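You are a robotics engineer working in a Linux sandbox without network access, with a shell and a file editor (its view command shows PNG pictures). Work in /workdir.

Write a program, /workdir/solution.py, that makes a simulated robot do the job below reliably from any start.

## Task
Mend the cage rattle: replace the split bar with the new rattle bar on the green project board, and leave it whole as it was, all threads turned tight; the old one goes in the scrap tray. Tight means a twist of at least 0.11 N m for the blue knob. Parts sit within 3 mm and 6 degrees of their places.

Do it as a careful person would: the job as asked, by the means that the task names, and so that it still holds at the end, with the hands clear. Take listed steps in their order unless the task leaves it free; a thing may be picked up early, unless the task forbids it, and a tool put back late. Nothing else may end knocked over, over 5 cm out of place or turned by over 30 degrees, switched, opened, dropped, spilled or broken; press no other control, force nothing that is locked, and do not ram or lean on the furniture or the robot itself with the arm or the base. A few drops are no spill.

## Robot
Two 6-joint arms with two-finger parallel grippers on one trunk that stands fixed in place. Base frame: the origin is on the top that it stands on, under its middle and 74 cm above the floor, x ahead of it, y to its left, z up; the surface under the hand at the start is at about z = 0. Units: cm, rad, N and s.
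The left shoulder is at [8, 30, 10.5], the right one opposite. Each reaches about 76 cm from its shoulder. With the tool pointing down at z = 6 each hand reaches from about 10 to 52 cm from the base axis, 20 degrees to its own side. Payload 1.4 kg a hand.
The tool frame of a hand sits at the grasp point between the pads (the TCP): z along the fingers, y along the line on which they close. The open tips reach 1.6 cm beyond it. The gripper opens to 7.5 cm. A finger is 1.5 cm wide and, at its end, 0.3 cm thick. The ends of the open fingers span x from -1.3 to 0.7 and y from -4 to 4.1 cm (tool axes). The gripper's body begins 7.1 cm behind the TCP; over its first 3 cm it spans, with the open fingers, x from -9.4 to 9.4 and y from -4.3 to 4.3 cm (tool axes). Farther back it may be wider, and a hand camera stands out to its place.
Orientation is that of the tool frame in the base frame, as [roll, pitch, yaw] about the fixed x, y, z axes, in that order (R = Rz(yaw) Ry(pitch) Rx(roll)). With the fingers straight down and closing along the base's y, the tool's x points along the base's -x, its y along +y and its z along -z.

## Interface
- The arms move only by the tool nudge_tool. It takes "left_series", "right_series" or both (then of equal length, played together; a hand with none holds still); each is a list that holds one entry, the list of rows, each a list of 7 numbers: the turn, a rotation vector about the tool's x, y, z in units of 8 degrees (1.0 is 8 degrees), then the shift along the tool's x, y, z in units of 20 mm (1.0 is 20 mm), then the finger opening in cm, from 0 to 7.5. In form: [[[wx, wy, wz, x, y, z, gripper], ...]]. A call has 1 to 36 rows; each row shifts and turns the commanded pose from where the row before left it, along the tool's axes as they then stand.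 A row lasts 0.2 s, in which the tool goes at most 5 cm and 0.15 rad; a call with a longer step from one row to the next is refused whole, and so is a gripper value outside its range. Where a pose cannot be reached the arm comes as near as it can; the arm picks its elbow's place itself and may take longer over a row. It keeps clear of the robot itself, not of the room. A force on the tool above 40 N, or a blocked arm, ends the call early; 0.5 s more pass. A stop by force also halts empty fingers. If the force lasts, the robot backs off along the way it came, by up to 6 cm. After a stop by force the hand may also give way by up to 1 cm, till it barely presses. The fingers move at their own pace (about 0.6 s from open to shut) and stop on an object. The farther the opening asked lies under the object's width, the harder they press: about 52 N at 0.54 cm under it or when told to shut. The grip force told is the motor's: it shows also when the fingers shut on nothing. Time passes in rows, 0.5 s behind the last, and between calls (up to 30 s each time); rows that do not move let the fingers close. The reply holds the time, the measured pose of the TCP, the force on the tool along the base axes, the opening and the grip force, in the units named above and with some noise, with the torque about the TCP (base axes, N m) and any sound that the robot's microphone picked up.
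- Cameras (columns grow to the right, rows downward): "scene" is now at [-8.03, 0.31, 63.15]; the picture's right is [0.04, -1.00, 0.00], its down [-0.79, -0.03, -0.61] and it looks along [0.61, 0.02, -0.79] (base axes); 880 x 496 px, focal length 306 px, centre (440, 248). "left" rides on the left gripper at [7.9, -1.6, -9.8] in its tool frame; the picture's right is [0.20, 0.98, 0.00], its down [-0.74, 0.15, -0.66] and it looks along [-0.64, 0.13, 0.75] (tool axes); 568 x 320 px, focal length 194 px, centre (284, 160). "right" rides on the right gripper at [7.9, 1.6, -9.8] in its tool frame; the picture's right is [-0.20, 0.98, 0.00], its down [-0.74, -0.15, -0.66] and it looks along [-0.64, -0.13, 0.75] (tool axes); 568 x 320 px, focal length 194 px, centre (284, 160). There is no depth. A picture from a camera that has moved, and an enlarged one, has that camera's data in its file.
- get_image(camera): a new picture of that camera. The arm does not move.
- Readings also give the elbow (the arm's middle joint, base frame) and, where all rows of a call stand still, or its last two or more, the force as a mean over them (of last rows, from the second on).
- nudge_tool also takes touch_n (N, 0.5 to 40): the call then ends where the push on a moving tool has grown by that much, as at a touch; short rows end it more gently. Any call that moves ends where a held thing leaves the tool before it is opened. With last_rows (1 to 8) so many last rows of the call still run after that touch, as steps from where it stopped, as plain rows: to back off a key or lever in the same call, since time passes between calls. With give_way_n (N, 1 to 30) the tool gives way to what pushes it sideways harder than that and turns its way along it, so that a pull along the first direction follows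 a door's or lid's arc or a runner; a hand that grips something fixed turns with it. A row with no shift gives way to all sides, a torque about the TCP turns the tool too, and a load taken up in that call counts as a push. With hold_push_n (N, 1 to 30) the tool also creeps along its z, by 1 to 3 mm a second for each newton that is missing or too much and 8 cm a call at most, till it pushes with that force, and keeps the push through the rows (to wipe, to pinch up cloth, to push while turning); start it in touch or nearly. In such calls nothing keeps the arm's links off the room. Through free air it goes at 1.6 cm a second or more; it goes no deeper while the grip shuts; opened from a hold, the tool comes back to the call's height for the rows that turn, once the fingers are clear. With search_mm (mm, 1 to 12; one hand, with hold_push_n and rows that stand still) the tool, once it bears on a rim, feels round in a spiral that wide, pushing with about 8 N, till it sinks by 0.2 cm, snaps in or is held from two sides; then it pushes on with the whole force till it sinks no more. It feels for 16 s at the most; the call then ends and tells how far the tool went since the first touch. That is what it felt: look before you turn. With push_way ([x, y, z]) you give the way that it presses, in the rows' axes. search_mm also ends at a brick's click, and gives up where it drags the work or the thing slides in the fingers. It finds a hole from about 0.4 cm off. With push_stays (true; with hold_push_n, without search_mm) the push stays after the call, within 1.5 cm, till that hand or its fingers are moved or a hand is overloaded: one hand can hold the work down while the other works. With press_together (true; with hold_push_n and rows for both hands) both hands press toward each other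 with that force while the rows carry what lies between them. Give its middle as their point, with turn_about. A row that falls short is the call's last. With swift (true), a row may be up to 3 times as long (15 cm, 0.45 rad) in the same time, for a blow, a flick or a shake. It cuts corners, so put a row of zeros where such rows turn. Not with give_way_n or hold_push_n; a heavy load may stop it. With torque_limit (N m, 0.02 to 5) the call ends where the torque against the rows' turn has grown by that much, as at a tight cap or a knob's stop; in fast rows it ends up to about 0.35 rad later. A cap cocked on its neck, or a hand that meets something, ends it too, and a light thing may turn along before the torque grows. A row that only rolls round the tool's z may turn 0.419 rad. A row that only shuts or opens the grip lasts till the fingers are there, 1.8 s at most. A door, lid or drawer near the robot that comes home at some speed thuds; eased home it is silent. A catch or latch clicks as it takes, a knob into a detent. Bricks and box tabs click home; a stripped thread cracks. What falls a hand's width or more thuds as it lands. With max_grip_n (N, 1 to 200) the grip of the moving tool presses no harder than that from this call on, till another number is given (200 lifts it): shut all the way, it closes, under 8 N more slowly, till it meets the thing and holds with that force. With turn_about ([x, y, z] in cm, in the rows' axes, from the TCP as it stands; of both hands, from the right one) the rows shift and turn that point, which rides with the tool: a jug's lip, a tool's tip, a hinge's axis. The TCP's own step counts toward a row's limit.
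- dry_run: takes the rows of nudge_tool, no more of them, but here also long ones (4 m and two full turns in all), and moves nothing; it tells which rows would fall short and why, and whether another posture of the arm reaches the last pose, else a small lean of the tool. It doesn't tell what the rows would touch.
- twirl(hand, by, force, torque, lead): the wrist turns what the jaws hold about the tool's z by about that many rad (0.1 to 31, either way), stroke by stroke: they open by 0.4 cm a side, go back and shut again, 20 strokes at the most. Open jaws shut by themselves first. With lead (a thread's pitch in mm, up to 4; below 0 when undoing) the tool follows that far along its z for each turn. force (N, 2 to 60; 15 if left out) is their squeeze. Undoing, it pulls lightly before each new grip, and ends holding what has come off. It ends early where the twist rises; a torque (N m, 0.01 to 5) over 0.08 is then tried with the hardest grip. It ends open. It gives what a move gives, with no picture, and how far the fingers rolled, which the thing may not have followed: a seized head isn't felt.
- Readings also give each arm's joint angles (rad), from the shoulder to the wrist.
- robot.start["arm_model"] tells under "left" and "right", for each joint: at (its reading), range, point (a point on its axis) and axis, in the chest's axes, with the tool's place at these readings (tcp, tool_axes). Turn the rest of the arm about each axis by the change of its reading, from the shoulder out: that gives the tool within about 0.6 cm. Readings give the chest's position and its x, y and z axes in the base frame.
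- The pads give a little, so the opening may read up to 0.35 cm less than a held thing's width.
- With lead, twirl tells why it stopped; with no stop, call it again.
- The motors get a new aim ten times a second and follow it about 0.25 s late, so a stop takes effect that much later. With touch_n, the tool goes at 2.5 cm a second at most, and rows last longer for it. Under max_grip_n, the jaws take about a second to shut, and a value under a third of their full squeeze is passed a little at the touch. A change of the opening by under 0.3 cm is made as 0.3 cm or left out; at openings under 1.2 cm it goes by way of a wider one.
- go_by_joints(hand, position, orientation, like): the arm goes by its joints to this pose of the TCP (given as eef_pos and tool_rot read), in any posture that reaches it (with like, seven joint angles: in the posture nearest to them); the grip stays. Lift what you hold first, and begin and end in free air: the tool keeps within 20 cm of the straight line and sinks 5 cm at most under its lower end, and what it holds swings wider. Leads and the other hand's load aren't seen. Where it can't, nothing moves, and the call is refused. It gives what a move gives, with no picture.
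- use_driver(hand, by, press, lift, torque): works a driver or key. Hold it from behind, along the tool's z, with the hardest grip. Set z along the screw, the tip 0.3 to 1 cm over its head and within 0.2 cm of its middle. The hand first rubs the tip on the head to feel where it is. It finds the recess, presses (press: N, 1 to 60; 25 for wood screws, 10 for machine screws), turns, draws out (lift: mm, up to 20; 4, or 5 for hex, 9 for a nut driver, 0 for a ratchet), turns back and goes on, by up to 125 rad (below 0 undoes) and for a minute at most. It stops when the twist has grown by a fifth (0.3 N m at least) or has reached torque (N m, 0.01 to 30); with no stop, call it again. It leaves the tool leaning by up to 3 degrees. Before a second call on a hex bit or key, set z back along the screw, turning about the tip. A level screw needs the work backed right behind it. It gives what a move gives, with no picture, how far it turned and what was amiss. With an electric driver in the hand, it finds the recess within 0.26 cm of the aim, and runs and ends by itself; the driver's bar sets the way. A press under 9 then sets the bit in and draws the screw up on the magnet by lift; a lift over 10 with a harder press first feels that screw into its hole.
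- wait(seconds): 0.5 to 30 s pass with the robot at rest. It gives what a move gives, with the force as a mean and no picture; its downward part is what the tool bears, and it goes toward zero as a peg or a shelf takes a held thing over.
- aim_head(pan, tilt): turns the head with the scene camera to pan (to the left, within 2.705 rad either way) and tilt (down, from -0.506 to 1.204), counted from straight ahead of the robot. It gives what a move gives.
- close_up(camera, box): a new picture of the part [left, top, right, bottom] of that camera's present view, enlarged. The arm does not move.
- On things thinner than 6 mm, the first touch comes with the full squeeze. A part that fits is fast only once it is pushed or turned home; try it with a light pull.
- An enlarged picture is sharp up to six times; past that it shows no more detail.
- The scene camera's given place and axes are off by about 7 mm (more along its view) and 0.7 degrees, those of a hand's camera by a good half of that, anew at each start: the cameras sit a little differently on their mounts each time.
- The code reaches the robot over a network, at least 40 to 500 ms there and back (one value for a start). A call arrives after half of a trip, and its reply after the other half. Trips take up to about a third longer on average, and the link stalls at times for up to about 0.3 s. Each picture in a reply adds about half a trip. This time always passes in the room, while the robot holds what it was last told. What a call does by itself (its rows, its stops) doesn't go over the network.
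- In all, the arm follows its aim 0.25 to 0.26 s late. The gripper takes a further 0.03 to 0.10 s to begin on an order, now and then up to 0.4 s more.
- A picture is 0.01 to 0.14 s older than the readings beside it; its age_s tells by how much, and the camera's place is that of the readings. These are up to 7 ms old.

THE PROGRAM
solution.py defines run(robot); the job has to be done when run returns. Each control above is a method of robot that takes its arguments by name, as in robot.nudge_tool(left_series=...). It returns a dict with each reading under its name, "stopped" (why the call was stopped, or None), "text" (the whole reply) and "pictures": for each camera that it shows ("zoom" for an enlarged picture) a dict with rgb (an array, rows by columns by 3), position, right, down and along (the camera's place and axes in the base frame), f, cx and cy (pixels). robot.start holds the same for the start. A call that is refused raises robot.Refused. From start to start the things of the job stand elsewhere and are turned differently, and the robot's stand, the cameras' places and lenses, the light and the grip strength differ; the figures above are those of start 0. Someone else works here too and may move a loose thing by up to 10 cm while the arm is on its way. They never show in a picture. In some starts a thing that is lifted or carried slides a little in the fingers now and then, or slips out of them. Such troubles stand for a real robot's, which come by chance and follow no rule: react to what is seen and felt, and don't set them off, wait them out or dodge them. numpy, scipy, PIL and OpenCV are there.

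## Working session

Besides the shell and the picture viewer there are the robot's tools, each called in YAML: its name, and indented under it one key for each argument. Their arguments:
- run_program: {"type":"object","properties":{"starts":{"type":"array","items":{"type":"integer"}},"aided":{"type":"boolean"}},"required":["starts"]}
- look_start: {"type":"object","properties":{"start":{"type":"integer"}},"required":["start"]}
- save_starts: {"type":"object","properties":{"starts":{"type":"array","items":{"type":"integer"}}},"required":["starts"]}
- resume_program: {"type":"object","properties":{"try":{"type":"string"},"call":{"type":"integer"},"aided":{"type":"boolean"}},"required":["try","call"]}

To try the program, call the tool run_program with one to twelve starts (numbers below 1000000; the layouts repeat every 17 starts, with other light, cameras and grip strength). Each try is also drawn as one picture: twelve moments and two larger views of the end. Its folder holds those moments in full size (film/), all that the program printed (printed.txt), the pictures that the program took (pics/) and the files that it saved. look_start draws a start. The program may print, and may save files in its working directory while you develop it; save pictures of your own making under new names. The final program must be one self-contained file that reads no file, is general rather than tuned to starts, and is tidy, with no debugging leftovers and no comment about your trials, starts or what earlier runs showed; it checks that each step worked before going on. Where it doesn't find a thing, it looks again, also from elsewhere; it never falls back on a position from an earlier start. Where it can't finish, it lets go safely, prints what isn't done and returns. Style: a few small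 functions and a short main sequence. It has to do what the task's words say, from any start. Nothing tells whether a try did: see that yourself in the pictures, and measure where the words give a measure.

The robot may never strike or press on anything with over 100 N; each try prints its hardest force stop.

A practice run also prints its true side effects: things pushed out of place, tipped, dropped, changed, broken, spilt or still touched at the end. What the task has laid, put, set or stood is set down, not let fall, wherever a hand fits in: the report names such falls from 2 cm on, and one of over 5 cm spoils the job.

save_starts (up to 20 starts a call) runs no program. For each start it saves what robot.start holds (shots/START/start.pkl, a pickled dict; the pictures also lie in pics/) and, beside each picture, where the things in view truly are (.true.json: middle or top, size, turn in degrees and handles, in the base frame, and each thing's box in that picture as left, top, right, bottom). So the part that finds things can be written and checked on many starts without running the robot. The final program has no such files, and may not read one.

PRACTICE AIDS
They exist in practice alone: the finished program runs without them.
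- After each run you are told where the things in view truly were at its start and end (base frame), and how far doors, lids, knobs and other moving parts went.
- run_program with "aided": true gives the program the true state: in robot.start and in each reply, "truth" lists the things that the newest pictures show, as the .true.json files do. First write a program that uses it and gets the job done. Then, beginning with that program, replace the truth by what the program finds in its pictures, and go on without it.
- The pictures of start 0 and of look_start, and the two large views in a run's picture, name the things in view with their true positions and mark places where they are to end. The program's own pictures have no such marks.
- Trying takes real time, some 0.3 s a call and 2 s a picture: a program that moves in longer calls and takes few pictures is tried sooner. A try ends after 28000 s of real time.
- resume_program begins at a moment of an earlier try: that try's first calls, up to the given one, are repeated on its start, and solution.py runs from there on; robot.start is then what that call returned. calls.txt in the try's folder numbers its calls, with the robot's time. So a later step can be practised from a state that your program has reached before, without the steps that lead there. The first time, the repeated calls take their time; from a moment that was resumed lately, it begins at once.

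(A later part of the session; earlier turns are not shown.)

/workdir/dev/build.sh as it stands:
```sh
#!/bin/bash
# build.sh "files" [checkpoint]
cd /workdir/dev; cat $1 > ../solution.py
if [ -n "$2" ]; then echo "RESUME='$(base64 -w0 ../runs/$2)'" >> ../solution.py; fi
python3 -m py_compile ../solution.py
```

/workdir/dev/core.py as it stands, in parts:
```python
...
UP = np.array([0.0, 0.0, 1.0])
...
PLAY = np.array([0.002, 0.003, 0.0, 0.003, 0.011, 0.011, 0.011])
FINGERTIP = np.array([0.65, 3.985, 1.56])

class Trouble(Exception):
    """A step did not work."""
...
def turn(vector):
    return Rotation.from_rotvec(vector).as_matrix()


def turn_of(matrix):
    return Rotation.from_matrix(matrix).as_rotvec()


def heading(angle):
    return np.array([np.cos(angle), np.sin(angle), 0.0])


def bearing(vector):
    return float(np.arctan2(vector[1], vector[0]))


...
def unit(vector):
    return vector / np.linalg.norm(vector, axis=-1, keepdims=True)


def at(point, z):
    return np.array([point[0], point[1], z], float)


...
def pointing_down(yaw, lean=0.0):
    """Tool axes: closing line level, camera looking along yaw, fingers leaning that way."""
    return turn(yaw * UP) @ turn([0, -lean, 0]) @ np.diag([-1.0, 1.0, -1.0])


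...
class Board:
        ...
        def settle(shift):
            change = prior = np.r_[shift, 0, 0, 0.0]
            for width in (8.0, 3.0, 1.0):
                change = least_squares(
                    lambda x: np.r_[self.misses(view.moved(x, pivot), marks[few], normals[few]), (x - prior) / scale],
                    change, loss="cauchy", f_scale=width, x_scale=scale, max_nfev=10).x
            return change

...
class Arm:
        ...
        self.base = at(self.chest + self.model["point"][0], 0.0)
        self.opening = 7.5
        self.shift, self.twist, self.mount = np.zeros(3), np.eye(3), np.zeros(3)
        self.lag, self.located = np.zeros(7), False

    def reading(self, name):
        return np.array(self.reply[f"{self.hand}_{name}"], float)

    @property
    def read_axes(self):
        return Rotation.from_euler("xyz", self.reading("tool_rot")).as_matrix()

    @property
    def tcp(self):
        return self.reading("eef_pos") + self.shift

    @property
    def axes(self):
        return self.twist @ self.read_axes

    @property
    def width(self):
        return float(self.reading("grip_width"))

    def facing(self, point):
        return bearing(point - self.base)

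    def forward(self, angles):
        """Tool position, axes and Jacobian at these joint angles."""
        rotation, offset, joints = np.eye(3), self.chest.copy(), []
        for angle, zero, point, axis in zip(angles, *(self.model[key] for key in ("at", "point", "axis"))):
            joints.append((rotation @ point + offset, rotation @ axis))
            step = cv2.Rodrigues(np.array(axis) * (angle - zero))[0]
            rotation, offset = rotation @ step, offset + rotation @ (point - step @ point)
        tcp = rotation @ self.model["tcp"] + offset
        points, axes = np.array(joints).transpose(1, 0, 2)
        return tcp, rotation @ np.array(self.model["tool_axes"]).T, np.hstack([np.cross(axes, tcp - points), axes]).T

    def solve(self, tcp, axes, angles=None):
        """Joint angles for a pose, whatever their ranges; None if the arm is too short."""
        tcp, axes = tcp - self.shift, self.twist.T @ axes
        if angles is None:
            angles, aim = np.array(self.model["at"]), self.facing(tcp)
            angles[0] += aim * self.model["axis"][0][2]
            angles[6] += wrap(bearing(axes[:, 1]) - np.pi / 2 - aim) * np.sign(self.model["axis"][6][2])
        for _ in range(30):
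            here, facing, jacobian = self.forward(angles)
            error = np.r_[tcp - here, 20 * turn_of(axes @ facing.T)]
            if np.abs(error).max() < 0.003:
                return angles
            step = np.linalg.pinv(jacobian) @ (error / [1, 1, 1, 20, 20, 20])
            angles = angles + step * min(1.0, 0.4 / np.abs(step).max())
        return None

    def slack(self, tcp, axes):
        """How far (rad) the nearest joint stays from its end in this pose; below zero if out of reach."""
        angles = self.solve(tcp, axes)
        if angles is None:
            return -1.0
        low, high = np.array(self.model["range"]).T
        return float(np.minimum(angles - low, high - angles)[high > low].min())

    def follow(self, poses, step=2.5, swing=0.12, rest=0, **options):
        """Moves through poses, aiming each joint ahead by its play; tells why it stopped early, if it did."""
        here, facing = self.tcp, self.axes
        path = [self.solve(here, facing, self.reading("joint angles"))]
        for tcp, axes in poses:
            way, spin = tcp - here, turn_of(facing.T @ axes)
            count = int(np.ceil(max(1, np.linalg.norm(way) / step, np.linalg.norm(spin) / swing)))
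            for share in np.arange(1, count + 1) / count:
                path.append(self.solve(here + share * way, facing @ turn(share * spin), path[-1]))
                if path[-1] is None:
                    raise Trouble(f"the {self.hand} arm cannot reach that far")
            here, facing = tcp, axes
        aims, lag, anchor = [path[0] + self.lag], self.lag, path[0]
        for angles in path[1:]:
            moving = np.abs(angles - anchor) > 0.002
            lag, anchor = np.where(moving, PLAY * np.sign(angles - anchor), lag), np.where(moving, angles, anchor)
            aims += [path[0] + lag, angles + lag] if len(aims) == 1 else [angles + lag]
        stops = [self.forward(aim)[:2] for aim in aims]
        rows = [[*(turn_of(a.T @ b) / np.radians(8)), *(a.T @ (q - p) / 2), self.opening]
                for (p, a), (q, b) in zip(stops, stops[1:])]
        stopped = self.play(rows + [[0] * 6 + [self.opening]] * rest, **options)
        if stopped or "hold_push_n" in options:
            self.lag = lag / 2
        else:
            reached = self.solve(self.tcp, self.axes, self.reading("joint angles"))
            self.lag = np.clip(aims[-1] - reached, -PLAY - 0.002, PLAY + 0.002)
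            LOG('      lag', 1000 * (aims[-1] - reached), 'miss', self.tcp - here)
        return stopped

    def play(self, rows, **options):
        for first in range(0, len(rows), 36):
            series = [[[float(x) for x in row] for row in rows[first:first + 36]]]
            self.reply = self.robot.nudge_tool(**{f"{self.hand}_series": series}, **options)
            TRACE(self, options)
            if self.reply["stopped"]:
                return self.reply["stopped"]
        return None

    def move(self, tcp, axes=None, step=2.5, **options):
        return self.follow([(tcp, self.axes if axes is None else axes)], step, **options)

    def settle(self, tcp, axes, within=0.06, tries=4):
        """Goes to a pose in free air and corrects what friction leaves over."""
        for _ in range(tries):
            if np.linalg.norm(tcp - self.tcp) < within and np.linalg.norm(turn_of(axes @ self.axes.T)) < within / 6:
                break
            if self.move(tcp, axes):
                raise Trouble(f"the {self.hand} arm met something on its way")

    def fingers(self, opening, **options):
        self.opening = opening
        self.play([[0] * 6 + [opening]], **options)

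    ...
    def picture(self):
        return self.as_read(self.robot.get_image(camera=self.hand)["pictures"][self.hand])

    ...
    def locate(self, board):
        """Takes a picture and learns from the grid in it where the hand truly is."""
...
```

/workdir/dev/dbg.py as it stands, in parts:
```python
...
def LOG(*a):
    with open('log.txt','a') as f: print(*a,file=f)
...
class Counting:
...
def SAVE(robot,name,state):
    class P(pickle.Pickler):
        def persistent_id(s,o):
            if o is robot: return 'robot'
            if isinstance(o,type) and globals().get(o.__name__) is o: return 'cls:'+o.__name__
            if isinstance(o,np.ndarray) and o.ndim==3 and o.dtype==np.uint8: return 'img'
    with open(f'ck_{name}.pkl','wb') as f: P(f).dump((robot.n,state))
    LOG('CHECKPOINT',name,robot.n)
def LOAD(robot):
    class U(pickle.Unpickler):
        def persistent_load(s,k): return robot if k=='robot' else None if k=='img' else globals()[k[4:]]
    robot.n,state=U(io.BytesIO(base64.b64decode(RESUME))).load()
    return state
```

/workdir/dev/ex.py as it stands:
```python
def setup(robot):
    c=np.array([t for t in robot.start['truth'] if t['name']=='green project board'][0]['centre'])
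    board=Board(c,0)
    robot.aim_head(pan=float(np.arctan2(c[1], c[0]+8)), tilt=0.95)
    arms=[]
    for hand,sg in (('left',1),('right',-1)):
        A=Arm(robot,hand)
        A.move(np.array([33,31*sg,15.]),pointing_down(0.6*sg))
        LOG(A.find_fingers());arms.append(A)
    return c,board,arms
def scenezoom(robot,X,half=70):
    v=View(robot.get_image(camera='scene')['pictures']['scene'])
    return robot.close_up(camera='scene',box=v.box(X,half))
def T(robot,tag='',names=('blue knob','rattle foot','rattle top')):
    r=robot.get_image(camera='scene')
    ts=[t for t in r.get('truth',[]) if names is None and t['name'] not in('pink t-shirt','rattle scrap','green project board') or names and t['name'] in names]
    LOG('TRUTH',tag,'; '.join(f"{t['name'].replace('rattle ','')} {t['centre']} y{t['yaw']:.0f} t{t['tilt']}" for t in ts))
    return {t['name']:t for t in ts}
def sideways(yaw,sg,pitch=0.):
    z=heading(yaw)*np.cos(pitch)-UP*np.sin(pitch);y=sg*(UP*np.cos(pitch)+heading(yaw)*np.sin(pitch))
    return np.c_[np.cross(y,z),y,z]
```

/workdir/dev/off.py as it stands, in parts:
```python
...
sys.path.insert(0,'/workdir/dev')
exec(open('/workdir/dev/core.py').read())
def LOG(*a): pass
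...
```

View /workdir/runs/018_start0/m.png

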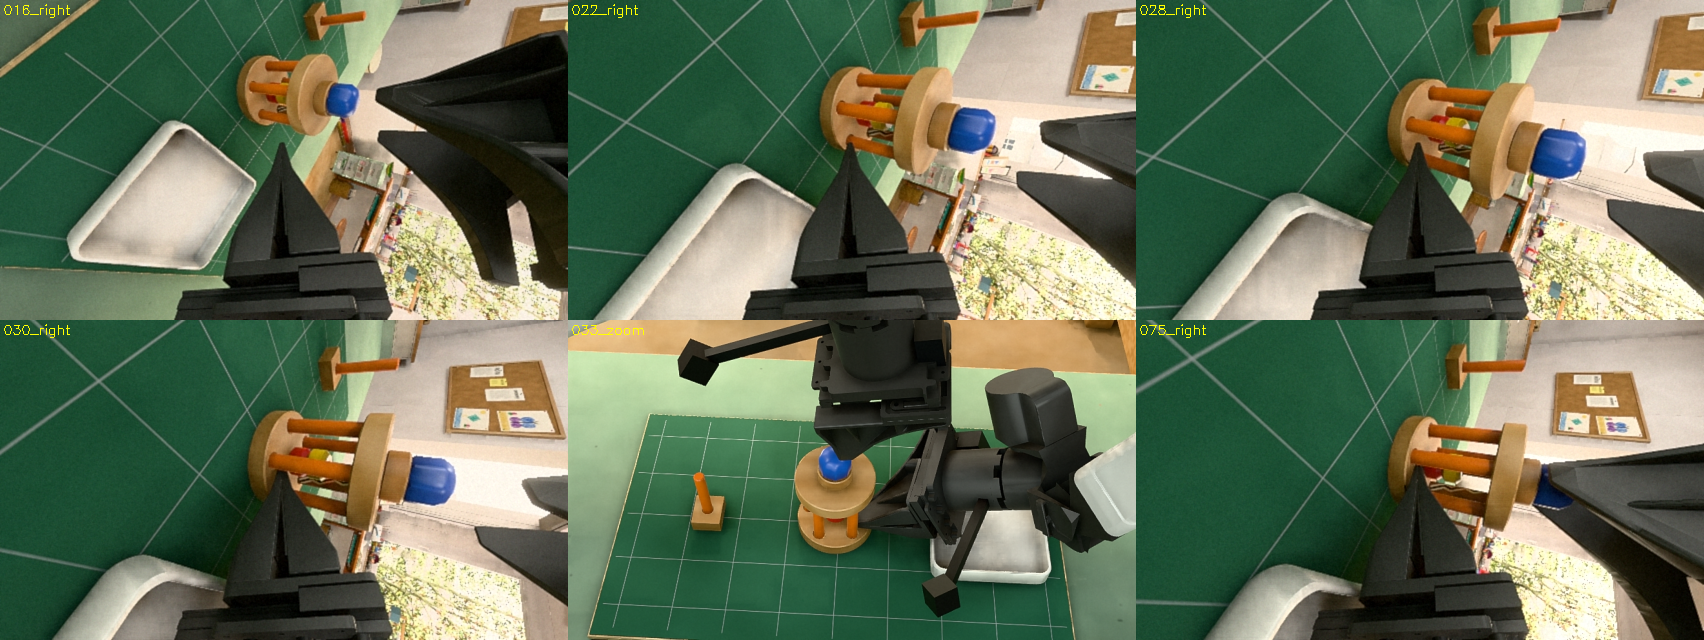

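```bash
cd /workdir; cat > dev/e16.py <<'E'
def run(robot):
    robot=Counting(robot)
    c,board,L,R=LOAD(robot)
    L.lag=np.zeros(7);R.lag=np.zeros(7)
    data=[]
    for ax,p in ((sideways(0.9,1,0.9),np.array([20,-12,3.4])),(pointing_down(0.3,0.1),np.array([19,-12,3.6]))):
        R.opening=0
        R.move(at(p,12),ax,rest=2);R.locate(board)
        R.settle(p,ax,0.1)
        q0=R.solve(R.tcp,R.axes,R.reading('joint angles'))+R.lag
        P,A=R.forward(q0)[:2]
        for d,w in (([0,0,-1],0),([0,0,-1],0),([0,0,-0.7],0),([0.5,0,0],0),([-1,0,0],0),([0.5,0.5,0],0),([0,-1,0],0),([0,0.5,0],0),([0,0,0],[0.08,0,0]),([0,0,0],[-0.08,0.08,0]),([0,0,0],[0,-0.08,0.08]),([0,0,0],[0,0,-0.08]),([0,0,1],0),([0,0,1],0),([0,0,1],0)):
            w=np.zeros(3)+w
            R.play([[*(A.T@w/np.radians(8)),*(A.T@d/2),0]]+[[0]*7]*4)
            P=P+d;A=turn(w)@A
            q0=R.solve(P+R.shift,R.twist@A,q0)
            q=R.solve(R.tcp,R.axes,R.reading('joint angles'))
            J=R.forward(q)[2];tau=J.T@np.r_[R.reading('contact_force')/100,R.reading('moment')]
            data.append(np.r_[q0-q,tau]);LOG('   dq',1000*(q0-q),'tau',tau)
        R.move(at(p,12),ax,rest=2)
    np.save('k.npy',data)
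E
dev/build.sh "core.py dbg.py ex.py e16.py" 011_start0/ck_above.pkl
```

```text
(no output)
```

resume_program:
  try: "runs/011_start0"
  call: 11
  aided: true

```text
start 0: the program ran to its end; ended at 73 s after 44 calls; force stops 2, the hardest at 43 N; side effects: none; picture: runs/019_start0/film.png
truly, at the start (base frame, cm): rattle bar middle [26.3, 3.6, 4.8], turned 90.0 degrees; rattle bar middle [26.3, 0.4, 4.8], turned 90.0 degrees; rattle bar middle [28.5, 15.0, 4.4], turned 90.0 degrees; rattle top middle [28.5, 2.0, 8.7], turned 90.0 degrees; blue knob middle [28.5, 2.0, 11.1], turned 90.0 degrees; rattle scrap top [28.5, -12.5, 1.2], turned 90.0 degrees; scrap tray middle [28.5, -12.5, 1.9], turned 90.0 degrees; rattle foot middle [28.5, 2.0, 5.7], turned 90.0 degrees; green project board middle [28.5, 2.0, 1.2], turned 90.0 degrees; pink t-shirt middle [13.9, 50.7, 3.2], its own corners (two of the hem, then the upper outer ends) [[24.1, 53.4, 0.2], [15.2, 54.9, 0.1], [6.6, 57.9, 0.3], [17.7, 41.4, 0.1]], the middle of its top edge [4.3, 47.3, 0.9], 23% lying open
truly, at the end (base frame, cm): red rattle ring middle [28.5, 2.0, 3.0], turned 90.0 degrees; yellow rattle ring middle [28.5, 2.0, 4.5], turned 90.0 degrees; rattle bar middle [29.3, 4.6, 4.8], turned 90.0 degrees; rattle bar middle [26.3, 3.6, 4.8], turned 90.0 degrees; rattle bar middle [26.3, 0.4, 4.8], turned 90.0 degrees; rattle bar middle [29.3, -0.5, 4.8], turned 90.0 degrees; rattle bar middle [28.5, 15.0, 4.4], turned 90.0 degrees; rattle top middle [28.5, 2.0, 8.7], turned 90.0 degrees; blue knob middle [28.5, 2.0, 11.1], turned 90.0 degrees; split bar middle [31.2, 2.0, 4.8], turned 90.0 degrees; rattle scrap top [28.5, -12.5, 1.2], turned 90.0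 degrees; rattle foot middle [28.5, 2.0, 5.7], turned 90.0 degrees; green project board middle [28.5, 2.0, 1.2], turned 90.0 degrees; scrap tray middle [28.5, -12.5, 1.9], turned 90.0 degrees
```

```bash
cd /workdir/runs/019_start0; grep "dq" log.txt | cut -c1-230; python3 -c "
import numpy as np
d=np.load('k.npy')
for j in (0,1,3,4,5,6):
  for s in (slice(0,15),slice(15,30)):
    p=np.polyfit(d[s,j],d[s,7+j],1);print(j,p.round(2),np.std(np.polyval(p,d[s,j])-d[s,7+j]).round(2),end='   ')
  print()
"
```

```text
   dq [ -1.68   1.71   0.     6.65 -14.56  -9.12  -8.09] tau [ 0.25 -0.37  0.   -0.71 -0.25 -0.3   0.11]
   dq [ -1.27  28.9    0.    26.58 -47.53   4.89  -9.14] tau [-0.08 -0.03  0.    0.3   0.33  0.   -0.04]
   dq [  7.67  53.35   0.    39.85 -81.91  19.75 -10.31] tau [-0.08 -0.59  0.   -0.48  0.07 -0.09 -0.04]
   dq [  17.5    74.63    0.     37.91 -113.62   35.21   -9.03] tau [ 0.37 -0.31  0.    0.04  0.33 -0.42 -0.01]
   dq [ 19.21  59.83   0.    43.93 -95.96  32.61  11.1 ] tau [-0.15 -0.38  0.   -0.92 -0.52  0.05  0.01]
   dq [  15.72   71.87    0.     41.09 -128.5    30.23    8.97] tau [-0.51 -1.17  0.   -1.1   0.21 -0.04 -0.08]
   dq [   7.61   72.33    0.     43.74 -106.44    6.44  -16.76] tau [-0.1  -0.3   0.   -0.86 -0.54  0.06  0.1 ]
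   dq [  14.95   75.6     0.     42.86 -120.48   13.75    7.35] tau [-0.33 -0.64  0.   -0.62  0.13  0.03 -0.11]
   dq [  22.24   85.79    0.     42.41 -133.     17.43   -2.83] tau [-0.05 -0.73  0.   -0.98 -0.08 -0.28  0.09]
   dq [ 18.99  69.5    0.    34.87 -88.66  33.88   3.43] tau [ 0.15  0.11  0.    0.67  0.42 -0.11 -0.08]
   dq [  17.43   73.51    0.     38.05 -111.48   28.87  -13.56] tau [-0.16 -0.4   0.   -0.86 -0.27 -0.06  0.15]
   dq [  17.99   69.4     0.     41.59 -108.53   40.42   10.65] tau [-0.32 -0.36  0.   -0.72 -0.33  0.15  0.  ]
   dq [ 21.87  59.74   0.    35.2  -93.59  36.94  11.85] tau [-0.04  0.31  0.    0.5   0.07  0.13 -0.05]
   dq [ 23.13  52.76   0.    38.52 -89.8   36.51  11.24] tau [-0.09  0.39  0.    0.69  0.17  0.2  -0.09]
   dq [ 23.26  41.37   0.    40.96 -78.67  36.35  11.47] tau [-0.02  0.43  0.    0.94  0.32  0.14 -0.13]
   dq [  4.76   7.61   0.    38.56 -44.16  12.95 -11.84] tau [ 0.26 -0.41  0.   -0.6  -0.09 -0.32  0.14]
   dq [  4.17  10.72   0.    75.76 -84.48  12.87 -12.42] tau [-0.1  -0.22  0.   -0.35 -0.12  0.    0.05]
   dq [   4.17   13.86    0.    100.69 -112.55   12.87  -12.42] tau [ 0.02 -0.2   0.   -0.19  0.04 -0.07  0.08]
   dq [ -10.31   27.71    0.     89.06 -115.26   10.75  -26.76] tau [ 0.09 -0.14  0.   -0.34 -0.16 -0.13  0.08]
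   dq [ -10.82   23.08    0.     88.24 -109.81   14.06   -8.54] tau [-0.07 -0.17  0.   -0.95 -0.71  0.    0.02]
   dq [ -12.09   39.21    0.     73.63 -116.35   14.09  -10.2 ] tau [ 0.18  0.33  0.    1.18  0.74 -0.08 -0.06]
   dq [ -13.1    30.92    0.     80.9  -112.55   10.81  -29.71] tau [ 0.12 -0.31  0.   -1.2  -0.73 -0.17  0.15]
   dq [ -11.33   35.94    0.     75.62 -115.4    13.15  -16.39] tau [-0.12  0.28  0.    1.19  0.77  0.18 -0.11]
   dq [ -12.99   33.19    0.     80.44 -122.36   -0.65  -25.68] tau [ 0.14 -0.04  0.   -0.88 -0.69 -0.16  0.2 ]
   dq [-10.96  46.65   0.    64.64 -98.77   3.37 -24.79] tau [ 0.06  0.34  0.    1.07  0.6   0.06 -0.03]
   dq [  -8.51   41.11    0.     69.74 -111.7    23.52  -25.8 ] tau [-0.06  0.01  0.   -0.67 -0.56 -0.08  0.12]
   dq [  -9.64   42.18    0.     71.36 -109.43   18.76   -6.49] tau [ 0.12 -0.02  0.   -0.52 -0.44 -0.11  0.05]
   dq [-11.5   38.72   0.    70.16 -98.26  17.09  -7.72] tau [ 0.18  0.31  0.    0.52  0.07 -0.09  0.02]
   dq [-10.66  34.9    0.    72.27 -95.28  18.78  -6.87] tau [-0.02  0.21  0.    0.44  0.13  0.06 -0.07]
   dq [ -9.23  34.15   0.    75.   -97.24  19.    -5.46] tau [ 0.04  0.24  0.    0.54  0.16  0.04 -0.08]
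0 [-4.18 -0.01] 0.21   0 [-0.83  0.05] 0.11   
1 [-6.97  0.14] 0.4   1 [16.45 -0.49] 0.16   
3 [-8.39  0.04] 0.69   3 [-8.71  0.6 ] 0.77   
4 [0.59 0.06] 0.31   4 [2.36 0.18] 0.48   
5 [ 4.34 -0.14] 0.16   5 [ 2.6  -0.09] 0.12   
6 [-5.57 -0.01] 0.06   6 [-5.75 -0.05] 0.08   
```

```bash
cd /workdir/runs/019_start0; grep -v "dq\|lag" log.txt | cut -c1-330 | head -30
```

```text
r t 13.9 p [ 20.25 -11.79  11.93] yaw -40 z [0.4  0.47] F [1.1 0.8 2.8] M [-0.05  0.05  0.02] w 0.0 40.2   
  register [-0.5  -0.09  0.24] [ 0.87 -0.32  0.69] 835 0.93
r t 15.8 p [ 20.07 -12.23   3.06] yaw -40 z [0.38 0.47] F [-1.4  0.6  0.3] M [-0.03  0.01 -0.1 ] w 0.0 40.2   
r t 17.0 p [ 20.31 -11.78   3.53] yaw -38 z [0.4  0.49] F [ 0.8 -0.8 -0.1] M [-0.03  0.02 -0.06] w 0.0 40.3   
r t 18.0 p [ 20.25 -11.78   3.65] yaw -38 z [0.4 0.5] F [-1.5 -0.2  0.1] M [ 0.01 -0.03 -0.07] w 0.0 40.0   
r t 19.0 p [ 20.09 -11.83   3.57] yaw -38 z [0.39 0.49] F [-0.5  0.6 -1.6] M [ 0.02 -0.04 -0.07] w 0.0 39.8   
r t 20.6 p [ 19.75 -12.06   2.43] yaw -38 z [0.37 0.48] F [-0.6  1.3  1.9] M [-0.02  0.02 -0.04] w 0.0 40.4   
r t 21.6 p [ 19.78 -11.79   2.34] yaw -38 z [0.37 0.5 ] F [-1.5 -2.3  1.3] M [-0.01  0.01 -0.03] w 0.0 0.1  stopped in row 3 (right hand): the force on the tool passed its limit at 40 N (the readings are from after the stop); the commanded pose is now the measured one ['stops so far: 1, the hardest at 40 N', 'stopped in row 3 (r
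r t 23.3 p [ 19.78 -11.75   2.24] yaw -39 z [0.37 0.51] F [-2.2 -2.9  4.1] M [-0.06 -0.11 -0.07] w 0.0 0.1  stopped in row 4 (right hand): the force on the tool passed its limit at 43 N (the readings are from after the stop); the commanded pose is now the measured one ['stops so far: 2, the hardest at 43 N', 'stopped in row 4 (r
r t 24.9 p [ 19.88 -11.98   2.32] yaw -39 z [0.36 0.51] F [-3.5 -1.5  3.1] M [ 0.   -0.02 -0.05] w 0.0 0.0   ['stops so far: 2, the hardest at 43 N']
r t 26.5 p [ 19.19 -11.89   2.34] yaw -38 z [0.36 0.51] F [1.8 0.7 0.9] M [ 0.02 -0.04  0.08] w 0.0 0.2   ['stops so far: 2, the hardest at 43 N']
r t 28.1 p [ 19.19 -11.69   2.09] yaw -38 z [0.35 0.5 ] F [-3.  -7.6  9. ] M [-0.1  -0.05 -0.02] w 0.0 0.0   ['stops so far: 2, the hardest at 43 N']
r t 29.7 p [ 19.78 -12.48   2.37] yaw -39 z [0.38 0.5 ] F [1.8 1.8 0.3] M [-0.02 -0.05 -0.04] w 0.0 0.1   ['stops so far: 2, the hardest at 43 N']
r t 31.3 p [ 19.56 -12.21   2.22] yaw -38 z [0.37 0.5 ] F [-1.6 -4.7  5. ] M [-0.06 -0.04  0.05] w 0.0 0.1   ['stops so far: 2, the hardest at 43 N']
r t 32.9 p [ 19.64 -12.25   2.23] yaw -42 z [0.37 0.56] F [-2.2 -2.4  5.5] M [-0.1  0.  -0.1] w 0.0 0.0   ['stops so far: 2, the hardest at 43 N']
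r t 34.5 p [ 19.68 -11.88   2.44] yaw -41 z [0.31 0.52] F [-2.1 -1.6  0.2] M [ 0.06 -0.04 -0.01] w 0.0 0.1   ['stops so far: 2, the hardest at 43 N']
r t 36.1 p [ 19.49 -12.01   2.34] yaw -35 z [0.32 0.53] F [0.5 0.1 2.4] M [-0.07  0.07 -0.08] w 0.0 0.1   ['stops so far: 2, the hardest at 43 N']
r t 37.7 p [ 19.4  -11.91   2.36] yaw -38 z [0.36 0.51] F [ 1.3 -0.8  1.4] M [ 0.   -0.04  0.03] w 0.0 0.0   ['stops so far: 2, the hardest at 43 N']
r t 39.3 p [ 19.42 -12.06   3.13] yaw -38 z [0.36 0.51] F [ 0.7  0.3 -2.1] M [ 0.06 -0.01  0.04] w 0.0 0.0   ['stops so far: 2, the hardest at 43 N']
r t 40.9 p [ 19.45 -12.08   4.18] yaw -38 z [0.36 0.51] F [ 0.6 -0.2 -2.3] M [ 0.03 -0.02  0.05] w 0.0 0.0   ['stops so far: 2, the hardest at 43 N']
r t 42.5 p [ 19.54 -12.03   5.2 ] yaw -38 z [0.36 0.51] F [-0.1 -0.8 -2.4] M [ 0.08 -0.03  0.07] w 0.0 0.0   ['stops so far: 2, the hardest at 43 N']
r t 44.3 p [ 20.37 -11.93  12.01] yaw -39 z [0.4  0.47] F [ 0.7 -1.1 -2.4] M [ 0.04 -0.05  0.06] w 0.0 0.0   ['stops so far: 2, the hardest at 43 N']
r t 46.9 p [ 19.54 -11.95  12.29] yaw 8 z [0.12 0.11] F [-1.5 -2.3 -1.8] M [ 0.06  0.   -0.07] w 0.0 0.1   ['right hand out of reach, approached as far as the arm can: row 10 (row 10: the arm would meet the other arm; short by 0.1 cm and 0.052 rad)', 'stops so far: 2, the hardest at 43 N']
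  register [ 0.05  0.32 -0.16] [ 0.16  0.26 -1.4 ] 2188 0.82
r t 48.1 p [ 19.58 -11.76  12.12] yaw 7 z [0.12 0.1 ] F [ 1.2 -0.9  1.9] M [ 0.01  0.05 -0.03] w 0.0 0.1   ['right hand out of reach, approached as far as the arm can: row 2 (row 2: the arm would meet the other arm; short by 2.1 cm and 0.052 rad)', 'stops so far: 2, the hardest at 43 N']
r t 49.1 p [ 19.69 -11.84  12.1 ] yaw 6 z [0.12 0.1 ] F [-1.3 -0.8  0.5] M [-0.04  0.07 -0.01] w 0.0 0.0   ['right hand out of reach, approached as far as the arm can: row 2 (row 2: the arm would meet the other arm; short by 2.1 cm and 0.052 rad)', 'stops so far: 2, the hardest at 43 N']
r t 50.1 p [ 19.7  -11.84  12.09] yaw 6 z [0.12 0.1 ] F [-1.6 -0.6  0.6] M [ 0.    0.04 -0.07] w 0.0 0.1   ['right hand out of reach, approached as far as the arm can: row 2 (row 2: the arm would meet the other arm; short by 2.1 cm and 0.052 rad)', 'stops so far: 2, the hardest at 43 N']
r t 51.1 p [ 19.76 -11.81  12.04] yaw 6 z [0.12 0.1 ] F [-0.4  0.4  1.6] M [-0.01  0.03 -0.06] w 0.0 0.0   ['right hand out of reach, approached as far as the arm can: row 2 (row 2: the arm would meet the other arm; short by 2.1 cm and 0.052 rad)', 'stops so far: 2, the hardest at 43 N']
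r t 51.9 p [ 19.84 -11.76  11.94] yaw 6 z [0.12 0.11] F [-0.8  1.3  2. ] M [ 0.03  0.03 -0.07] w 0.0 0.0   ['right hand out of reach, approached as far as the arm can: row 1 (row 1: the arm would meet the other arm; short by 0.8 cm and 0.0 rad)', 'stops so far: 2, the hardest at 43 N']
r t 52.7 p [ 19.83 -11.75  11.94] yaw 6 z [0.12 0.11] F [0.4 0.1 0.9] M [ 0.04 -0.01 -0.04] w 0.0 0.0   ['right hand out of reach, approached as far as the arm can: row 1 (row 1: the arm would meet the other arm; short by 0.9 cm and 0.0 rad)', 'stops so far: 2, the hardest at 43 N']
```

```bash
cd /workdir; cat > dev/e16.py <<'E'
def run(robot):
    robot=Counting(robot)
    c,board,L,R=LOAD(robot)
    L.lag=np.zeros(7);R.lag=np.zeros(7)
    L.move(np.array([28,22,18.]))
    data=[]
    for ax,p in ((sideways(0.9,1,0.5),np.array([34,-1,10.4])),(sideways(0.9,1,0.9),np.array([22,-5,3.0])),(pointing_down(0.3,0.1),np.array([19,-5,3.2]))):
        R.opening=0
        if p[2]>10: p=at(c,9.6)-2.2*heading(0.9)-1.6*ax[:,2]
        R.move(at(R.tcp,14))
        R.move(at(p,14),ax,rest=2);R.locate(board)
        R.move(p+UP,ax,rest=2);R.locate(board)
        R.settle(p,ax,0.1)
        q0=R.solve(R.tcp,R.axes,R.reading('joint angles'))+R.lag
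        P,A=R.forward(q0)[:2]
        for i in range(14):
            d=np.array([0,0,-0.2])
            R.play([[0,0,0,*(A.T@d/2),0]]+[[0]*7]*4)
            P=P+d
            q0=R.solve(P+R.shift,R.twist@A,q0)
            q=R.solve(R.tcp,R.axes,R.reading('joint angles'))
            J=R.forward(q)[2];tau=J.T@np.r_[R.reading('contact_force')/100,R.reading('moment')]
            data.append(np.r_[q0-q,tau]);LOG('   dq',1000*(q0-q),'tau',tau,'F',R.reading('contact_force'),'p',R.tcp,'z',R.axes[:,2])
            if R.reading('contact_force')[2]>22: break
        R.play([[0]*7]*20);LOG('   dq later F',R.reading('contact_force'),R.tcp);R.locate(board);T(robot,'dq')
        R.move(at(p,12),ax,rest=2)
    np.save('k.npy',data)
E
dev/build.sh "core.py dbg.py ex.py e16.py" 011_start0/ck_above.pkl
```

```text
(no output)
```

resume_program:
  try: "runs/011_start0"
  call: 11
  aided: true

```text
start 0: the program ran to its end; ended at 122 s after 75 calls; force stops 0; side effects: none; picture: runs/020_start0/film.png
truly, at the start (base frame, cm): rattle bar middle [26.3, 3.6, 4.8], turned 90.0 degrees; rattle bar middle [26.3, 0.4, 4.8], turned 90.0 degrees; rattle bar middle [28.5, 15.0, 4.4], turned 90.0 degrees; rattle top middle [28.5, 2.0, 8.7], turned 90.0 degrees; blue knob middle [28.5, 2.0, 11.1], turned 90.0 degrees; rattle scrap top [28.5, -12.5, 1.2], turned 90.0 degrees; scrap tray middle [28.5, -12.5, 1.9], turned 90.0 degrees; rattle foot middle [28.5, 2.0, 5.7], turned 90.0 degrees; green project board middle [28.5, 2.0, 1.2], turned 90.0 degrees; pink t-shirt middle [13.9, 50.7, 3.2], its own corners (two of the hem, then the upper outer ends) [[24.1, 53.4, 0.2], [15.2, 54.9, 0.1], [6.6, 57.9, 0.3], [17.7, 41.4, 0.1]], the middle of its top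 edge [4.3, 47.3, 0.9], 23% lying open
truly, at the end (base frame, cm): red rattle ring middle [28.6, 2.3, 3.0], turned 89.0 degrees; yellow rattle ring middle [28.6, 2.3, 4.5], turned 89.0 degrees; rattle bar middle [29.5, 4.9, 4.8], turned 89.0 degrees; rattle bar middle [26.5, 4.0, 4.8], turned 90.0 degrees; rattle bar middle [26.5, 0.8, 4.8], turned 90.0 degrees; rattle bar middle [29.5, -0.2, 4.8], turned 89.0 degrees; rattle bar middle [28.5, 15.0, 4.4], turned 90.0 degrees; rattle top middle [28.7, 2.4, 8.7], turned 90.0 degrees; blue knob middle [28.6, 2.3, 11.1], turned 89.0 degrees; rattle scrap top [29.0, -12.2, 1.2], turned 88.0 degrees; rattle foot middle [28.6, 2.3, 5.7], turned 89.0 degrees; scrap tray middle [29.0, -12.2, 1.9], turned 88.0 degrees; green project board middle [28.5, 2.0, 1.2], turned 90.0 degrees; pink t-shirt middle [13.9, 50.7, 3.2], its own corners (two of the hem, then the upper outer ends) [[24.1, 53.4, 0.2], [15.2, 54.9, 0.1], [6.6, 57.9, 0.3], [17.7, 41.4, 0.1]], the middle of its top edge [4.3, 47.3, 0.9], 23% lying open
```

```bash
cd /workdir/runs/020_start0; grep "dq\|regis\|stopped" log.txt | cut -c1-230
```

```text
  register [-0.55 -0.1   0.24] [ 0.09 -0.49  0.86] 2008 0.93
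  register [-0.01  0.    0.02] [-0.04 -0.17 -0.02] 1950 0.9
   dq [  0.88   2.44  -0.     1.24  -1.45  12.09 -12.77] tau [-0.09 -0.02  0.    0.21  0.09  0.   -0.03] F [-0.3 -1.   0. ] p [26.32 -0.88 10.33] z [ 0.55  0.69 -0.48]
   dq [  1.23  -1.51  -0.     2.63 -10.95  12.4  -12.39] tau [ 0.31 -0.55  0.   -0.7  -0.3  -0.23  0.13] F [-0.6  0.6  1.9] p [26.27 -0.94  9.86] z [ 0.54  0.68 -0.49]
   dq [  0.37  -0.43  -0.     5.29  -8.62  11.4  -12.49] tau [ 0.31 -0.61  0.   -0.65 -0.29 -0.23  0.09] F [-0.9  0.2  2.1] p [26.33 -0.86  9.85] z [ 0.55  0.69 -0.48]
   dq [ -0.21   4.24  -0.     7.75 -11.69  10.57 -12.25] tau [ 0.14 -1.01  0.   -1.15 -0.55 -0.17  0.11] F [-0.5 -0.1  3.2] p [26.35 -0.83  9.84] z [ 0.55  0.69 -0.48]
   dq [  3.66   2.61  -0.     7.15  -0.49  12.09 -11.28] tau [ 0.19 -0.91  0.   -0.9  -0.43 -0.17  0.11] F [-1.  -0.3  3. ] p [26.52 -0.82  9.79] z [ 0.55  0.69 -0.47]
   dq [  3.59   0.97  -0.     7.22  10.19  10.63 -13.06] tau [ 0.06 -1.29  0.   -1.6  -0.8  -0.12  0.17] F [-0.1  0.3  3.9] p [26.63 -0.74  9.76] z [ 0.56  0.69 -0.46]
   dq [  3.19   0.72  -0.     6.77  20.9   11.51 -11.44] tau [ 0.14 -0.93  0.   -1.45 -0.7  -0.11  0.13] F [0.5 1.3 2.8] p [26.68 -0.65  9.75] z [ 0.56  0.7  -0.45]
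   dq [  3.07  -0.57  -0.     7.7   28.29  11.68 -12.11] tau [ 0.06 -1.6   0.   -1.58 -0.83 -0.17  0.17] F [-1.  -0.9  4.9] p [26.75 -0.57  9.7 ] z [ 0.56  0.7  -0.45]
   dq [  2.62   1.92  -0.     6.1   34.43  11.56 -12.94] tau [ 0.26 -1.93  0.   -1.64 -0.92 -0.31  0.15] F [-2.1 -1.6  5.8] p [26.76 -0.54  9.65] z [ 0.56  0.7  -0.44]
   dq [  4.81   2.78  -0.     6.13  40.4   15.59 -11.7 ] tau [ 0.41 -2.05  0.   -1.48 -0.89 -0.44  0.16] F [-3.  -2.3  6.2] p [26.81 -0.51  9.61] z [ 0.56  0.7  -0.43]
   dq [  3.53   1.79  -0.     6.46  52.07  16.67 -12.42] tau [ 0.22 -1.8   0.   -1.   -0.71 -0.31  0.09] F [-3.1 -3.1  5.3] p [26.85 -0.38  9.64] z [ 0.56  0.71 -0.42]
   dq [  3.53   0.9   -0.     6.79  62.59  18.88 -12.51] tau [ 0.07 -2.32  0.   -1.72 -1.07 -0.29  0.2 ] F [-2.5 -3.   6.9] p [26.9  -0.28  9.65] z [ 0.57  0.71 -0.42]
   dq [  5.68   1.09  -0.    10.14  65.92  22.43 -12.77] tau [ 0.04 -2.55  0.   -2.08 -1.26 -0.26  0.18] F [-2.2 -2.7  7.5] p [27.   -0.21  9.67] z [ 0.57  0.72 -0.41]
   dq [  2.07  -0.34  -0.    13.91  71.7   20.87 -13.33] tau [-0.01 -2.34  0.   -1.66 -1.09 -0.26  0.2 ] F [-2.4 -3.3  6.8] p [27.03 -0.03  9.69] z [ 0.57  0.72 -0.4 ]
   dq later F [-2.3 -2.7  6.2] [27.02 -0.06  9.65]
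  register [0.03 0.02 0.25] [ 0.17 -0.32  0.04] 1863 0.87
TRUTH dq top [28.8, 2.5, 8.7] y90 t2; blue knob [28.8, 2.5, 11.1] y89 t2; foot [28.7, 2.4, 5.8] y89 t2
  register [ 0.08  0.07 -0.3 ] [ 0.31  0.67 -0.69] 1371 0.95
  register [ 0.03 -0.13 -0.09] [-0.    0.18  0.14] 1653 0.93
   dq [-0.96  2.05 -0.    4.76 -3.17  8.16 -7.51] tau [ 0.75 -0.89  0.   -0.91 -0.29 -0.59  0.08] F [-2.4  0.8  3.7] p [22.18 -4.92  2.95] z [ 0.39  0.49 -0.78]
   dq [-0.97  3.66 -0.    3.04  5.93  8.71 -7.86] tau [-0.2  -0.77  0.   -0.71 -0.17 -0.01  0.07] F [-0.3 -1.5  3.5] p [22.26 -4.82  2.87] z [ 0.4   0.5  -0.77]
   dq [-0.35  5.28 -0.    2.7  11.69  8.28 -9.21] tau [ 0.37 -1.1   0.   -1.12 -0.39 -0.35  0.09] F [-1.7 -0.1  4.4] p [22.36 -4.75  2.79] z [ 0.4   0.5  -0.77]
   dq [ 1.58  7.86 -0.    2.26 18.31 12.88 -7.81] tau [ 0.07 -1.37  0.   -1.36 -0.48 -0.14  0.13] F [-1.4 -0.9  5.5] p [22.43 -4.65  2.76] z [ 0.4   0.51 -0.76]
   dq [ 0.43  4.37 -0.    1.6  31.53 12.05 -9.84] tau [ 0.39 -1.57  0.   -1.22 -0.33 -0.43  0.12] F [-3.  -1.7  6.9] p [22.55 -4.49  2.64] z [ 0.41  0.51 -0.76]
   dq [-0.41  4.5  -0.    3.61 39.14 16.98 -9.84] tau [ 0.32 -1.84  0.   -1.8  -0.64 -0.4   0.12] F [-2.1 -1.   7.4] p [22.6  -4.28  2.65] z [ 0.41  0.52 -0.75]
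   dq [  0.04   1.01  -0.     5.63  49.11  25.61 -10.14] tau [ 0.65 -1.63  0.   -1.76 -0.67 -0.56  0.16] F [-2.3  0.6  6.4] p [22.64 -4.05  2.61] z [ 0.41  0.53 -0.74]
   dq [  0.48  -0.01  -0.     3.11  64.37  30.86 -10.26] tau [ 0.71 -1.96  0.   -1.87 -0.69 -0.58  0.1 ] F [-3.1 -0.3  7.9] p [22.7  -3.88  2.55] z [ 0.41  0.54 -0.73]
   dq [ 2.33  5.02 -0.    7.04 58.28 32.95 -8.34] tau [ 0.87 -2.42  0.   -2.54 -1.02 -0.65  0.11] F [-3.2  0.5  9.3] p [22.76 -3.85  2.54] z [ 0.41  0.54 -0.73]
   dq [ 4.33  1.66 -0.    8.7  68.69 37.69 -7.32] tau [ 0.22 -2.77  0.   -2.74 -1.08 -0.38  0.14] F [-2.2 -1.6 10.9] p [22.89 -3.69  2.48] z [ 0.41  0.55 -0.73]
   dq [ 2.92 -0.65 -0.    7.71 83.11 36.72 -9.83] tau [ 0.4  -2.74  0.   -2.83 -1.18 -0.48  0.15] F [-2.1 -0.7 10.4] p [23.01 -3.52  2.41] z [ 0.42  0.55 -0.72]
   dq [ 2.35  4.81 -0.    9.72 81.81 34.55 -9.99] tau [ 0.19 -2.63  0.   -2.78 -1.19 -0.35  0.2 ] F [-1.5 -0.7  9.8] p [23.09 -3.46  2.41] z [ 0.42  0.56 -0.71]
   dq [ 3.59  2.28 -0.    9.   98.08 34.78 -8.55] tau [ 0.38 -2.9   0.   -2.61 -1.09 -0.41  0.08] F [-3.  -1.9 11.3] p [23.28 -3.31  2.37] z [ 0.43  0.56 -0.71]
   dq [  3.79   0.08  -0.    10.02 108.31  34.77  -9.7 ] tau [ 0.63 -3.21  0.   -3.11 -1.35 -0.55  0.13] F [-3.2 -0.8 12.2] p [23.42 -3.17  2.31] z [ 0.43  0.57 -0.7 ]
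   dq later F [-0.7  1.6  9.2] [23.48 -3.18  2.32]
  register [-0.    0.12  0.3 ] [ 0.43 -0.13  0.41] 1772 0.95
TRUTH dq top [28.7, 2.4, 8.6] y90 t0; blue knob [28.6, 2.3, 11.0] y89 t0; foot [28.6, 2.3, 5.7] y89 t0
  register [-0.1   0.23 -0.5 ] [-0.39  0.44 -1.45] 1735 0.91
  register [ 0.04 -0.12 -0.07] [-0.14 -0.07  0.35] 1938 0.9
   dq [ 1.71  1.07  0.   -2.86 -1.32 -6.81 11.17] tau [-0.04 -0.19  0.   -0.44 -0.23  0.08 -0.04] F [0.8 0.7 0.5] p [18.73 -5.38  3.01] z [ 0.08  0.02 -1.  ]
   dq [ 2.34  2.9   0.   -0.77 -5.19 -6.77 11.8 ] tau [ 0.25 -0.35  0.   -0.11  0.23 -0.11 -0.06] F [-0.9 -0.2  1.7] p [18.74 -5.4   2.91] z [ 0.08  0.02 -1.  ]
   dq [ 1.91  4.04  0.   -1.16 -3.98 -5.98 10.49] tau [-0.08 -0.23  0.   -0.24 -0.01  0.11 -0.07] F [ 0.5 -0.1  0.9] p [18.73 -5.36  2.73] z [ 0.08  0.02 -1.  ]
   dq [ 1.28  3.24  0.   -0.43 -6.84 -6.3   8.7 ] tau [-0.14 -0.19  0.   -0.06  0.11  0.12 -0.04] F [ 0.3 -0.6  0.9] p [18.69 -5.39  2.53] z [ 0.08  0.02 -1.  ]
   dq [ 0.63  5.08  0.   -0.49 -8.54 -6.22 10.05] tau [ 0.18 -1.07  0.   -0.97  0.07 -0.17 -0.01] F [-0.3  0.6  4.3] p [18.66 -5.41  2.38] z [ 0.08  0.02 -1.  ]
   dq [  1.34   8.27   0.     1.85 -13.39  -6.94   8.79] tau [-0.4  -2.74  0.   -2.94 -0.35  0.05 -0.01] F [ 2.5  1.4 10.1] p [18.68 -5.43  2.32] z [ 0.08  0.02 -1.  ]
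   dq [  1.36  10.53   0.     5.39 -20.05  -4.88   8.78] tau [-0.3  -4.12  0.   -3.74  0.08 -0.08 -0.04] F [ 1.6  0.5 15.9] p [18.64 -5.43  2.27] z [ 0.08  0.02 -1.  ]
   dq [  1.91  13.38   0.     9.52 -27.23  -2.03   9.34] tau [-0.63 -5.18  0.   -4.88 -0.06  0.03 -0.07] F [ 3.1  0.7 19.8] p [18.61 -5.42  2.25] z [ 0.08  0.02 -1.  ]
   dq [  2.45  16.71   0.    10.09 -32.73  -0.81   7.81] tau [-0.55 -6.23  0.   -5.24  0.51 -0.12 -0.04] F [ 1.8 -0.6 24.6] p [18.56 -5.48  2.16] z [ 0.08  0.02 -1.  ]
   dq later F [ 2.  -0.6 23.8] [18.56 -5.47  2.16]
  register [0.23 0.01 0.25] [ 0.29 -0.12 -0.22] 1875 0.93
TRUTH dq top [28.7, 2.4, 8.6] y90 t0; blue knob [28.6, 2.3, 11.0] y89 t0; foot [28.6, 2.3, 5.6] y89 t0
```

```bash
cd /workdir; python3 - <<'E'
s=open('dev/core.py').read()
a=s.index('    def follow(self'); b=s.index('    def play(self')
s=s[:a]+'''    @property
    def angles(self):
        return self.solve(self.tcp, self.axes, self.reading("joint angles"))

    def aim(self, aims, step=2.5, swing=0.13, rest=0, **options):
        """Leads the motors' aim through these joint angles, the first of which is the present aim."""
        rows = []
        for first, second in zip(aims, aims[1:]):
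            (p, a), (q, b) = self.forward(first)[:2], self.forward(second)[:2]
            way, spin = a.T @ (q - p), turn_of(a.T @ b)
            count = int(np.ceil(max(1, np.linalg.norm(way) / step, np.linalg.norm(spin) / swing)))
            rows += [[*(spin / count / np.radians(8)), *(turn(-spin * k / count) @ way / count / 2), self.opening]
                     for k in range(count)]
        stopped = self.play(rows + [[0] * 6 + [self.opening]] * rest, **options)
        self.lag = np.zeros(7) if stopped else aims[-1] - self.angles
        return stopped

    def follow(self, poses, step=2.5, swing=0.12, **options):
        """Moves through poses, aiming each joint ahead by its play; tells why it stopped early, if it did."""
        here, facing, path = self.tcp, self.axes, [self.angles]
        for tcp, axes in poses:
            way, spin = tcp - here, turn_of(facing.T @ axes)
            count = int(np.ceil(max(1, np.linalg.norm(way) / step, np.linalg.norm(spin) / swing)))
            for share in np.arange(1, count + 1) / count:
                path.append(self.solve(here + share * way, facing @ turn(share * spin), path[-1]))
                if path[-1] is None:
                    raise Trouble(f"the {self.hand} arm cannot reach that far")
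            here, facing = tcp, axes
        aims, lag, anchor = [path[0] + self.lag], np.clip(self.lag, -PLAY, PLAY), path[0]
        for angles in path[1:]:
            moving = np.abs(angles - anchor) > 0.002
            lag, anchor = np.where(moving, PLAY * np.sign(angles - anchor), lag), np.where(moving, angles, anchor)
            aims += [path[0] + lag, angles + lag] if len(aims) == 1 else [angles + lag]
        stopped = self.aim(aims, step + 0.8, swing + 0.025, **options)
        LOG('      lag', 1000 * self.lag, 'miss', self.tcp - here)
        self.lag = np.clip(self.lag, -PLAY - 0.002, PLAY + 0.002)
        return stopped

    def press(self, force, offset=0.0):
        """Bears with this force (N, base axes) on what the tool touches, offset cm beyond its TCP."""
        for _ in range(6):
            missing = force + self.reading("contact_force")
            if missing @ unit(force) < 2:
                return True
            missing *= min(1.0, 10 / np.linalg.norm(missing))
            torques = self.forward(self.angles)[2].T @ np.r_[missing, np.cross(offset * self.axes[:, 2], missing)] / [100]
            now = self.angles + self.lag
            if self.aim([now, now + torques / STIFFNESS], swing=0.05, rest=3):
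                break
        return False

'''+s[b:]
s=s.replace("torques = self.forward(self.angles)[2].T @ np.r_[missing, np.cross(offset * self.axes[:, 2], missing)] / [100]","torques = self.forward(self.angles)[2].T @ np.r_[missing, np.cross(offset * self.axes[:, 2], missing)] / 100")
s=s.replace("FINGERTIP =","STIFFNESS = np.array([300.0, 300.0, 300.0, 300.0, 11.0, 11.0, 11.0])\nFINGERTIP =")
open('dev/core.py','w').write(s)
E
cat > dev/e15.py <<'E'
def run(robot):
    robot=Counting(robot)
    c,board,L,R=LOAD(robot)
    L.lag=np.zeros(7);R.lag=np.zeros(7)
    yaw=np.radians(72);ax=sideways(yaw,1,0.85)
    tip=at(c,3.0)-3.0*heading(yaw);p=tip-1.6*ax[:,2]
    R.opening=0
    R.move(p-6*ax[:,2]+3*UP,ax,rest=2);R.locate(board)
    R.move(p-2*ax[:,2],ax,rest=1);R.locate(board)
    R.settle(p,ax,0.1);R.locate(board)
    R.move(p-0.9*UP,ax,step=0.3)
    LOG(R.press(-20*UP,1.6))
    R.locate(board);LOG('tip',R.tcp+1.6*R.axes[:,2],tip)
    k=np.array(T(robot,'pushed')['blue knob']['centre'])
    scenezoom(robot,at(c,6),120)
    SAVE(robot,'press',(c,board,L,R))
    a=L.facing(c);lean=0.2
    for stroke in range(2):
        ax=pointing_down(a+0.5,lean);p=at(k,11.9)-0.2*heading(a+0.5)
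        L.opening=4.5
        L.move(p+[0,0,0.3],ax)
        if not stroke: L.locate(board)
        L.settle(p,ax,0.1,3)
        if not stroke:
            for sg in (1,-1):
                w=L.axes.T@UP*sg*0.1/np.radians(8)
                LOG(robot.dry_run(left_series=[[[*map(float,w),0,0,0,4.5]]*22])['text'][:700])
        L.fingers(0,max_grip_n=50)
        T(robot,'shut')
        for i in range(6):
            n=4
            w=L.axes.T@UP*-0.17/n/np.radians(8);about=[float(x) for x in L.axes.T@(at(k,11)-L.tcp)]
            L.play([[*w,0,0,0,0]]*n+[[0]*7]*6,turn_about=about)
            T(robot,'Mz %.2f Fz %.0f yaw %.1f | R F %s M %s'%(L.reading('moment')[2],L.reading('contact_force')[2],np.degrees(bearing(L.axes[:,1])),np.array(L.reply['right_contact_force']),np.array(L.reply['right_moment'])))
        L.fingers(4.5);k=np.array(T(robot,'open')['blue knob']['centre'])
    T(robot,'end',None);R.picture()
E
dev/build.sh "core.py dbg.py ex.py e15.py" 011_start0/ck_above.pkl
```

```text
(no output)
```

resume_program:
  try: "runs/011_start0"
  call: 11
  aided: true

```text
start 0: the program ran to its end; ended at 76 s after 60 calls; force stops 0; side effects: rattle foot is still touched; rattle bar4 is still touched; picture: runs/021_start0/film.png
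truly, at the start (base frame, cm): rattle bar middle [26.3, 3.6, 4.8], turned 90.0 degrees; rattle bar middle [26.3, 0.4, 4.8], turned 90.0 degrees; rattle bar middle [28.5, 15.0, 4.4], turned 90.0 degrees; rattle top middle [28.5, 2.0, 8.7], turned 90.0 degrees; blue knob middle [28.5, 2.0, 11.1], turned 90.0 degrees; rattle scrap top [28.5, -12.5, 1.2], turned 90.0 degrees; scrap tray middle [28.5, -12.5, 1.9], turned 90.0 degrees; rattle foot middle [28.5, 2.0, 5.7], turned 90.0 degrees; green project board middle [28.5, 2.0, 1.2], turned 90.0 degrees; pink t-shirt middle [13.9, 50.7, 3.2], its own corners (two of the hem, then the upper outer ends) [[24.1, 53.4, 0.2], [15.2, 54.9, 0.1], [6.6, 57.9, 0.3], [17.7, 41.4, 0.1]], the middle of its top edge [4.3, 47.3, 0.9], 23% lying open
truly, at the end (base frame, cm): red rattle ring middle [29.7, 0.9, 2.9], turned 51.0 degrees; yellow rattle ring middle [29.7, 0.9, 4.4], turned 51.0 degrees; rattle bar middle [32.0, 2.3, 4.7], turned 50.0 degrees; rattle bar middle [29.1, 3.5, 4.7], turned 49.0 degrees; rattle bar middle [27.1, 1.1, 4.7], turned 51.0 degrees; rattle bar middle [28.7, -1.6, 4.7], turned 48.0 degrees; rattle bar middle [28.5, 15.0, 4.3], turned 90.0 degrees; rattle top middle [29.8, 0.9, 8.6], turned 48.0 degrees; blue knob middle [29.7, 0.9, 11.0], turned 1.0 degrees; rattle scrap top [28.5, -12.5, 1.1], turned 90.0 degrees; rattle foot middle [29.7, 0.9, 5.6], turned 51.0 degrees; green project board middle [28.5, 2.0, 1.2], turned 90.0 degrees; scrap tray middle [28.5, -12.5, 1.8], turned 90.0 degrees
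```

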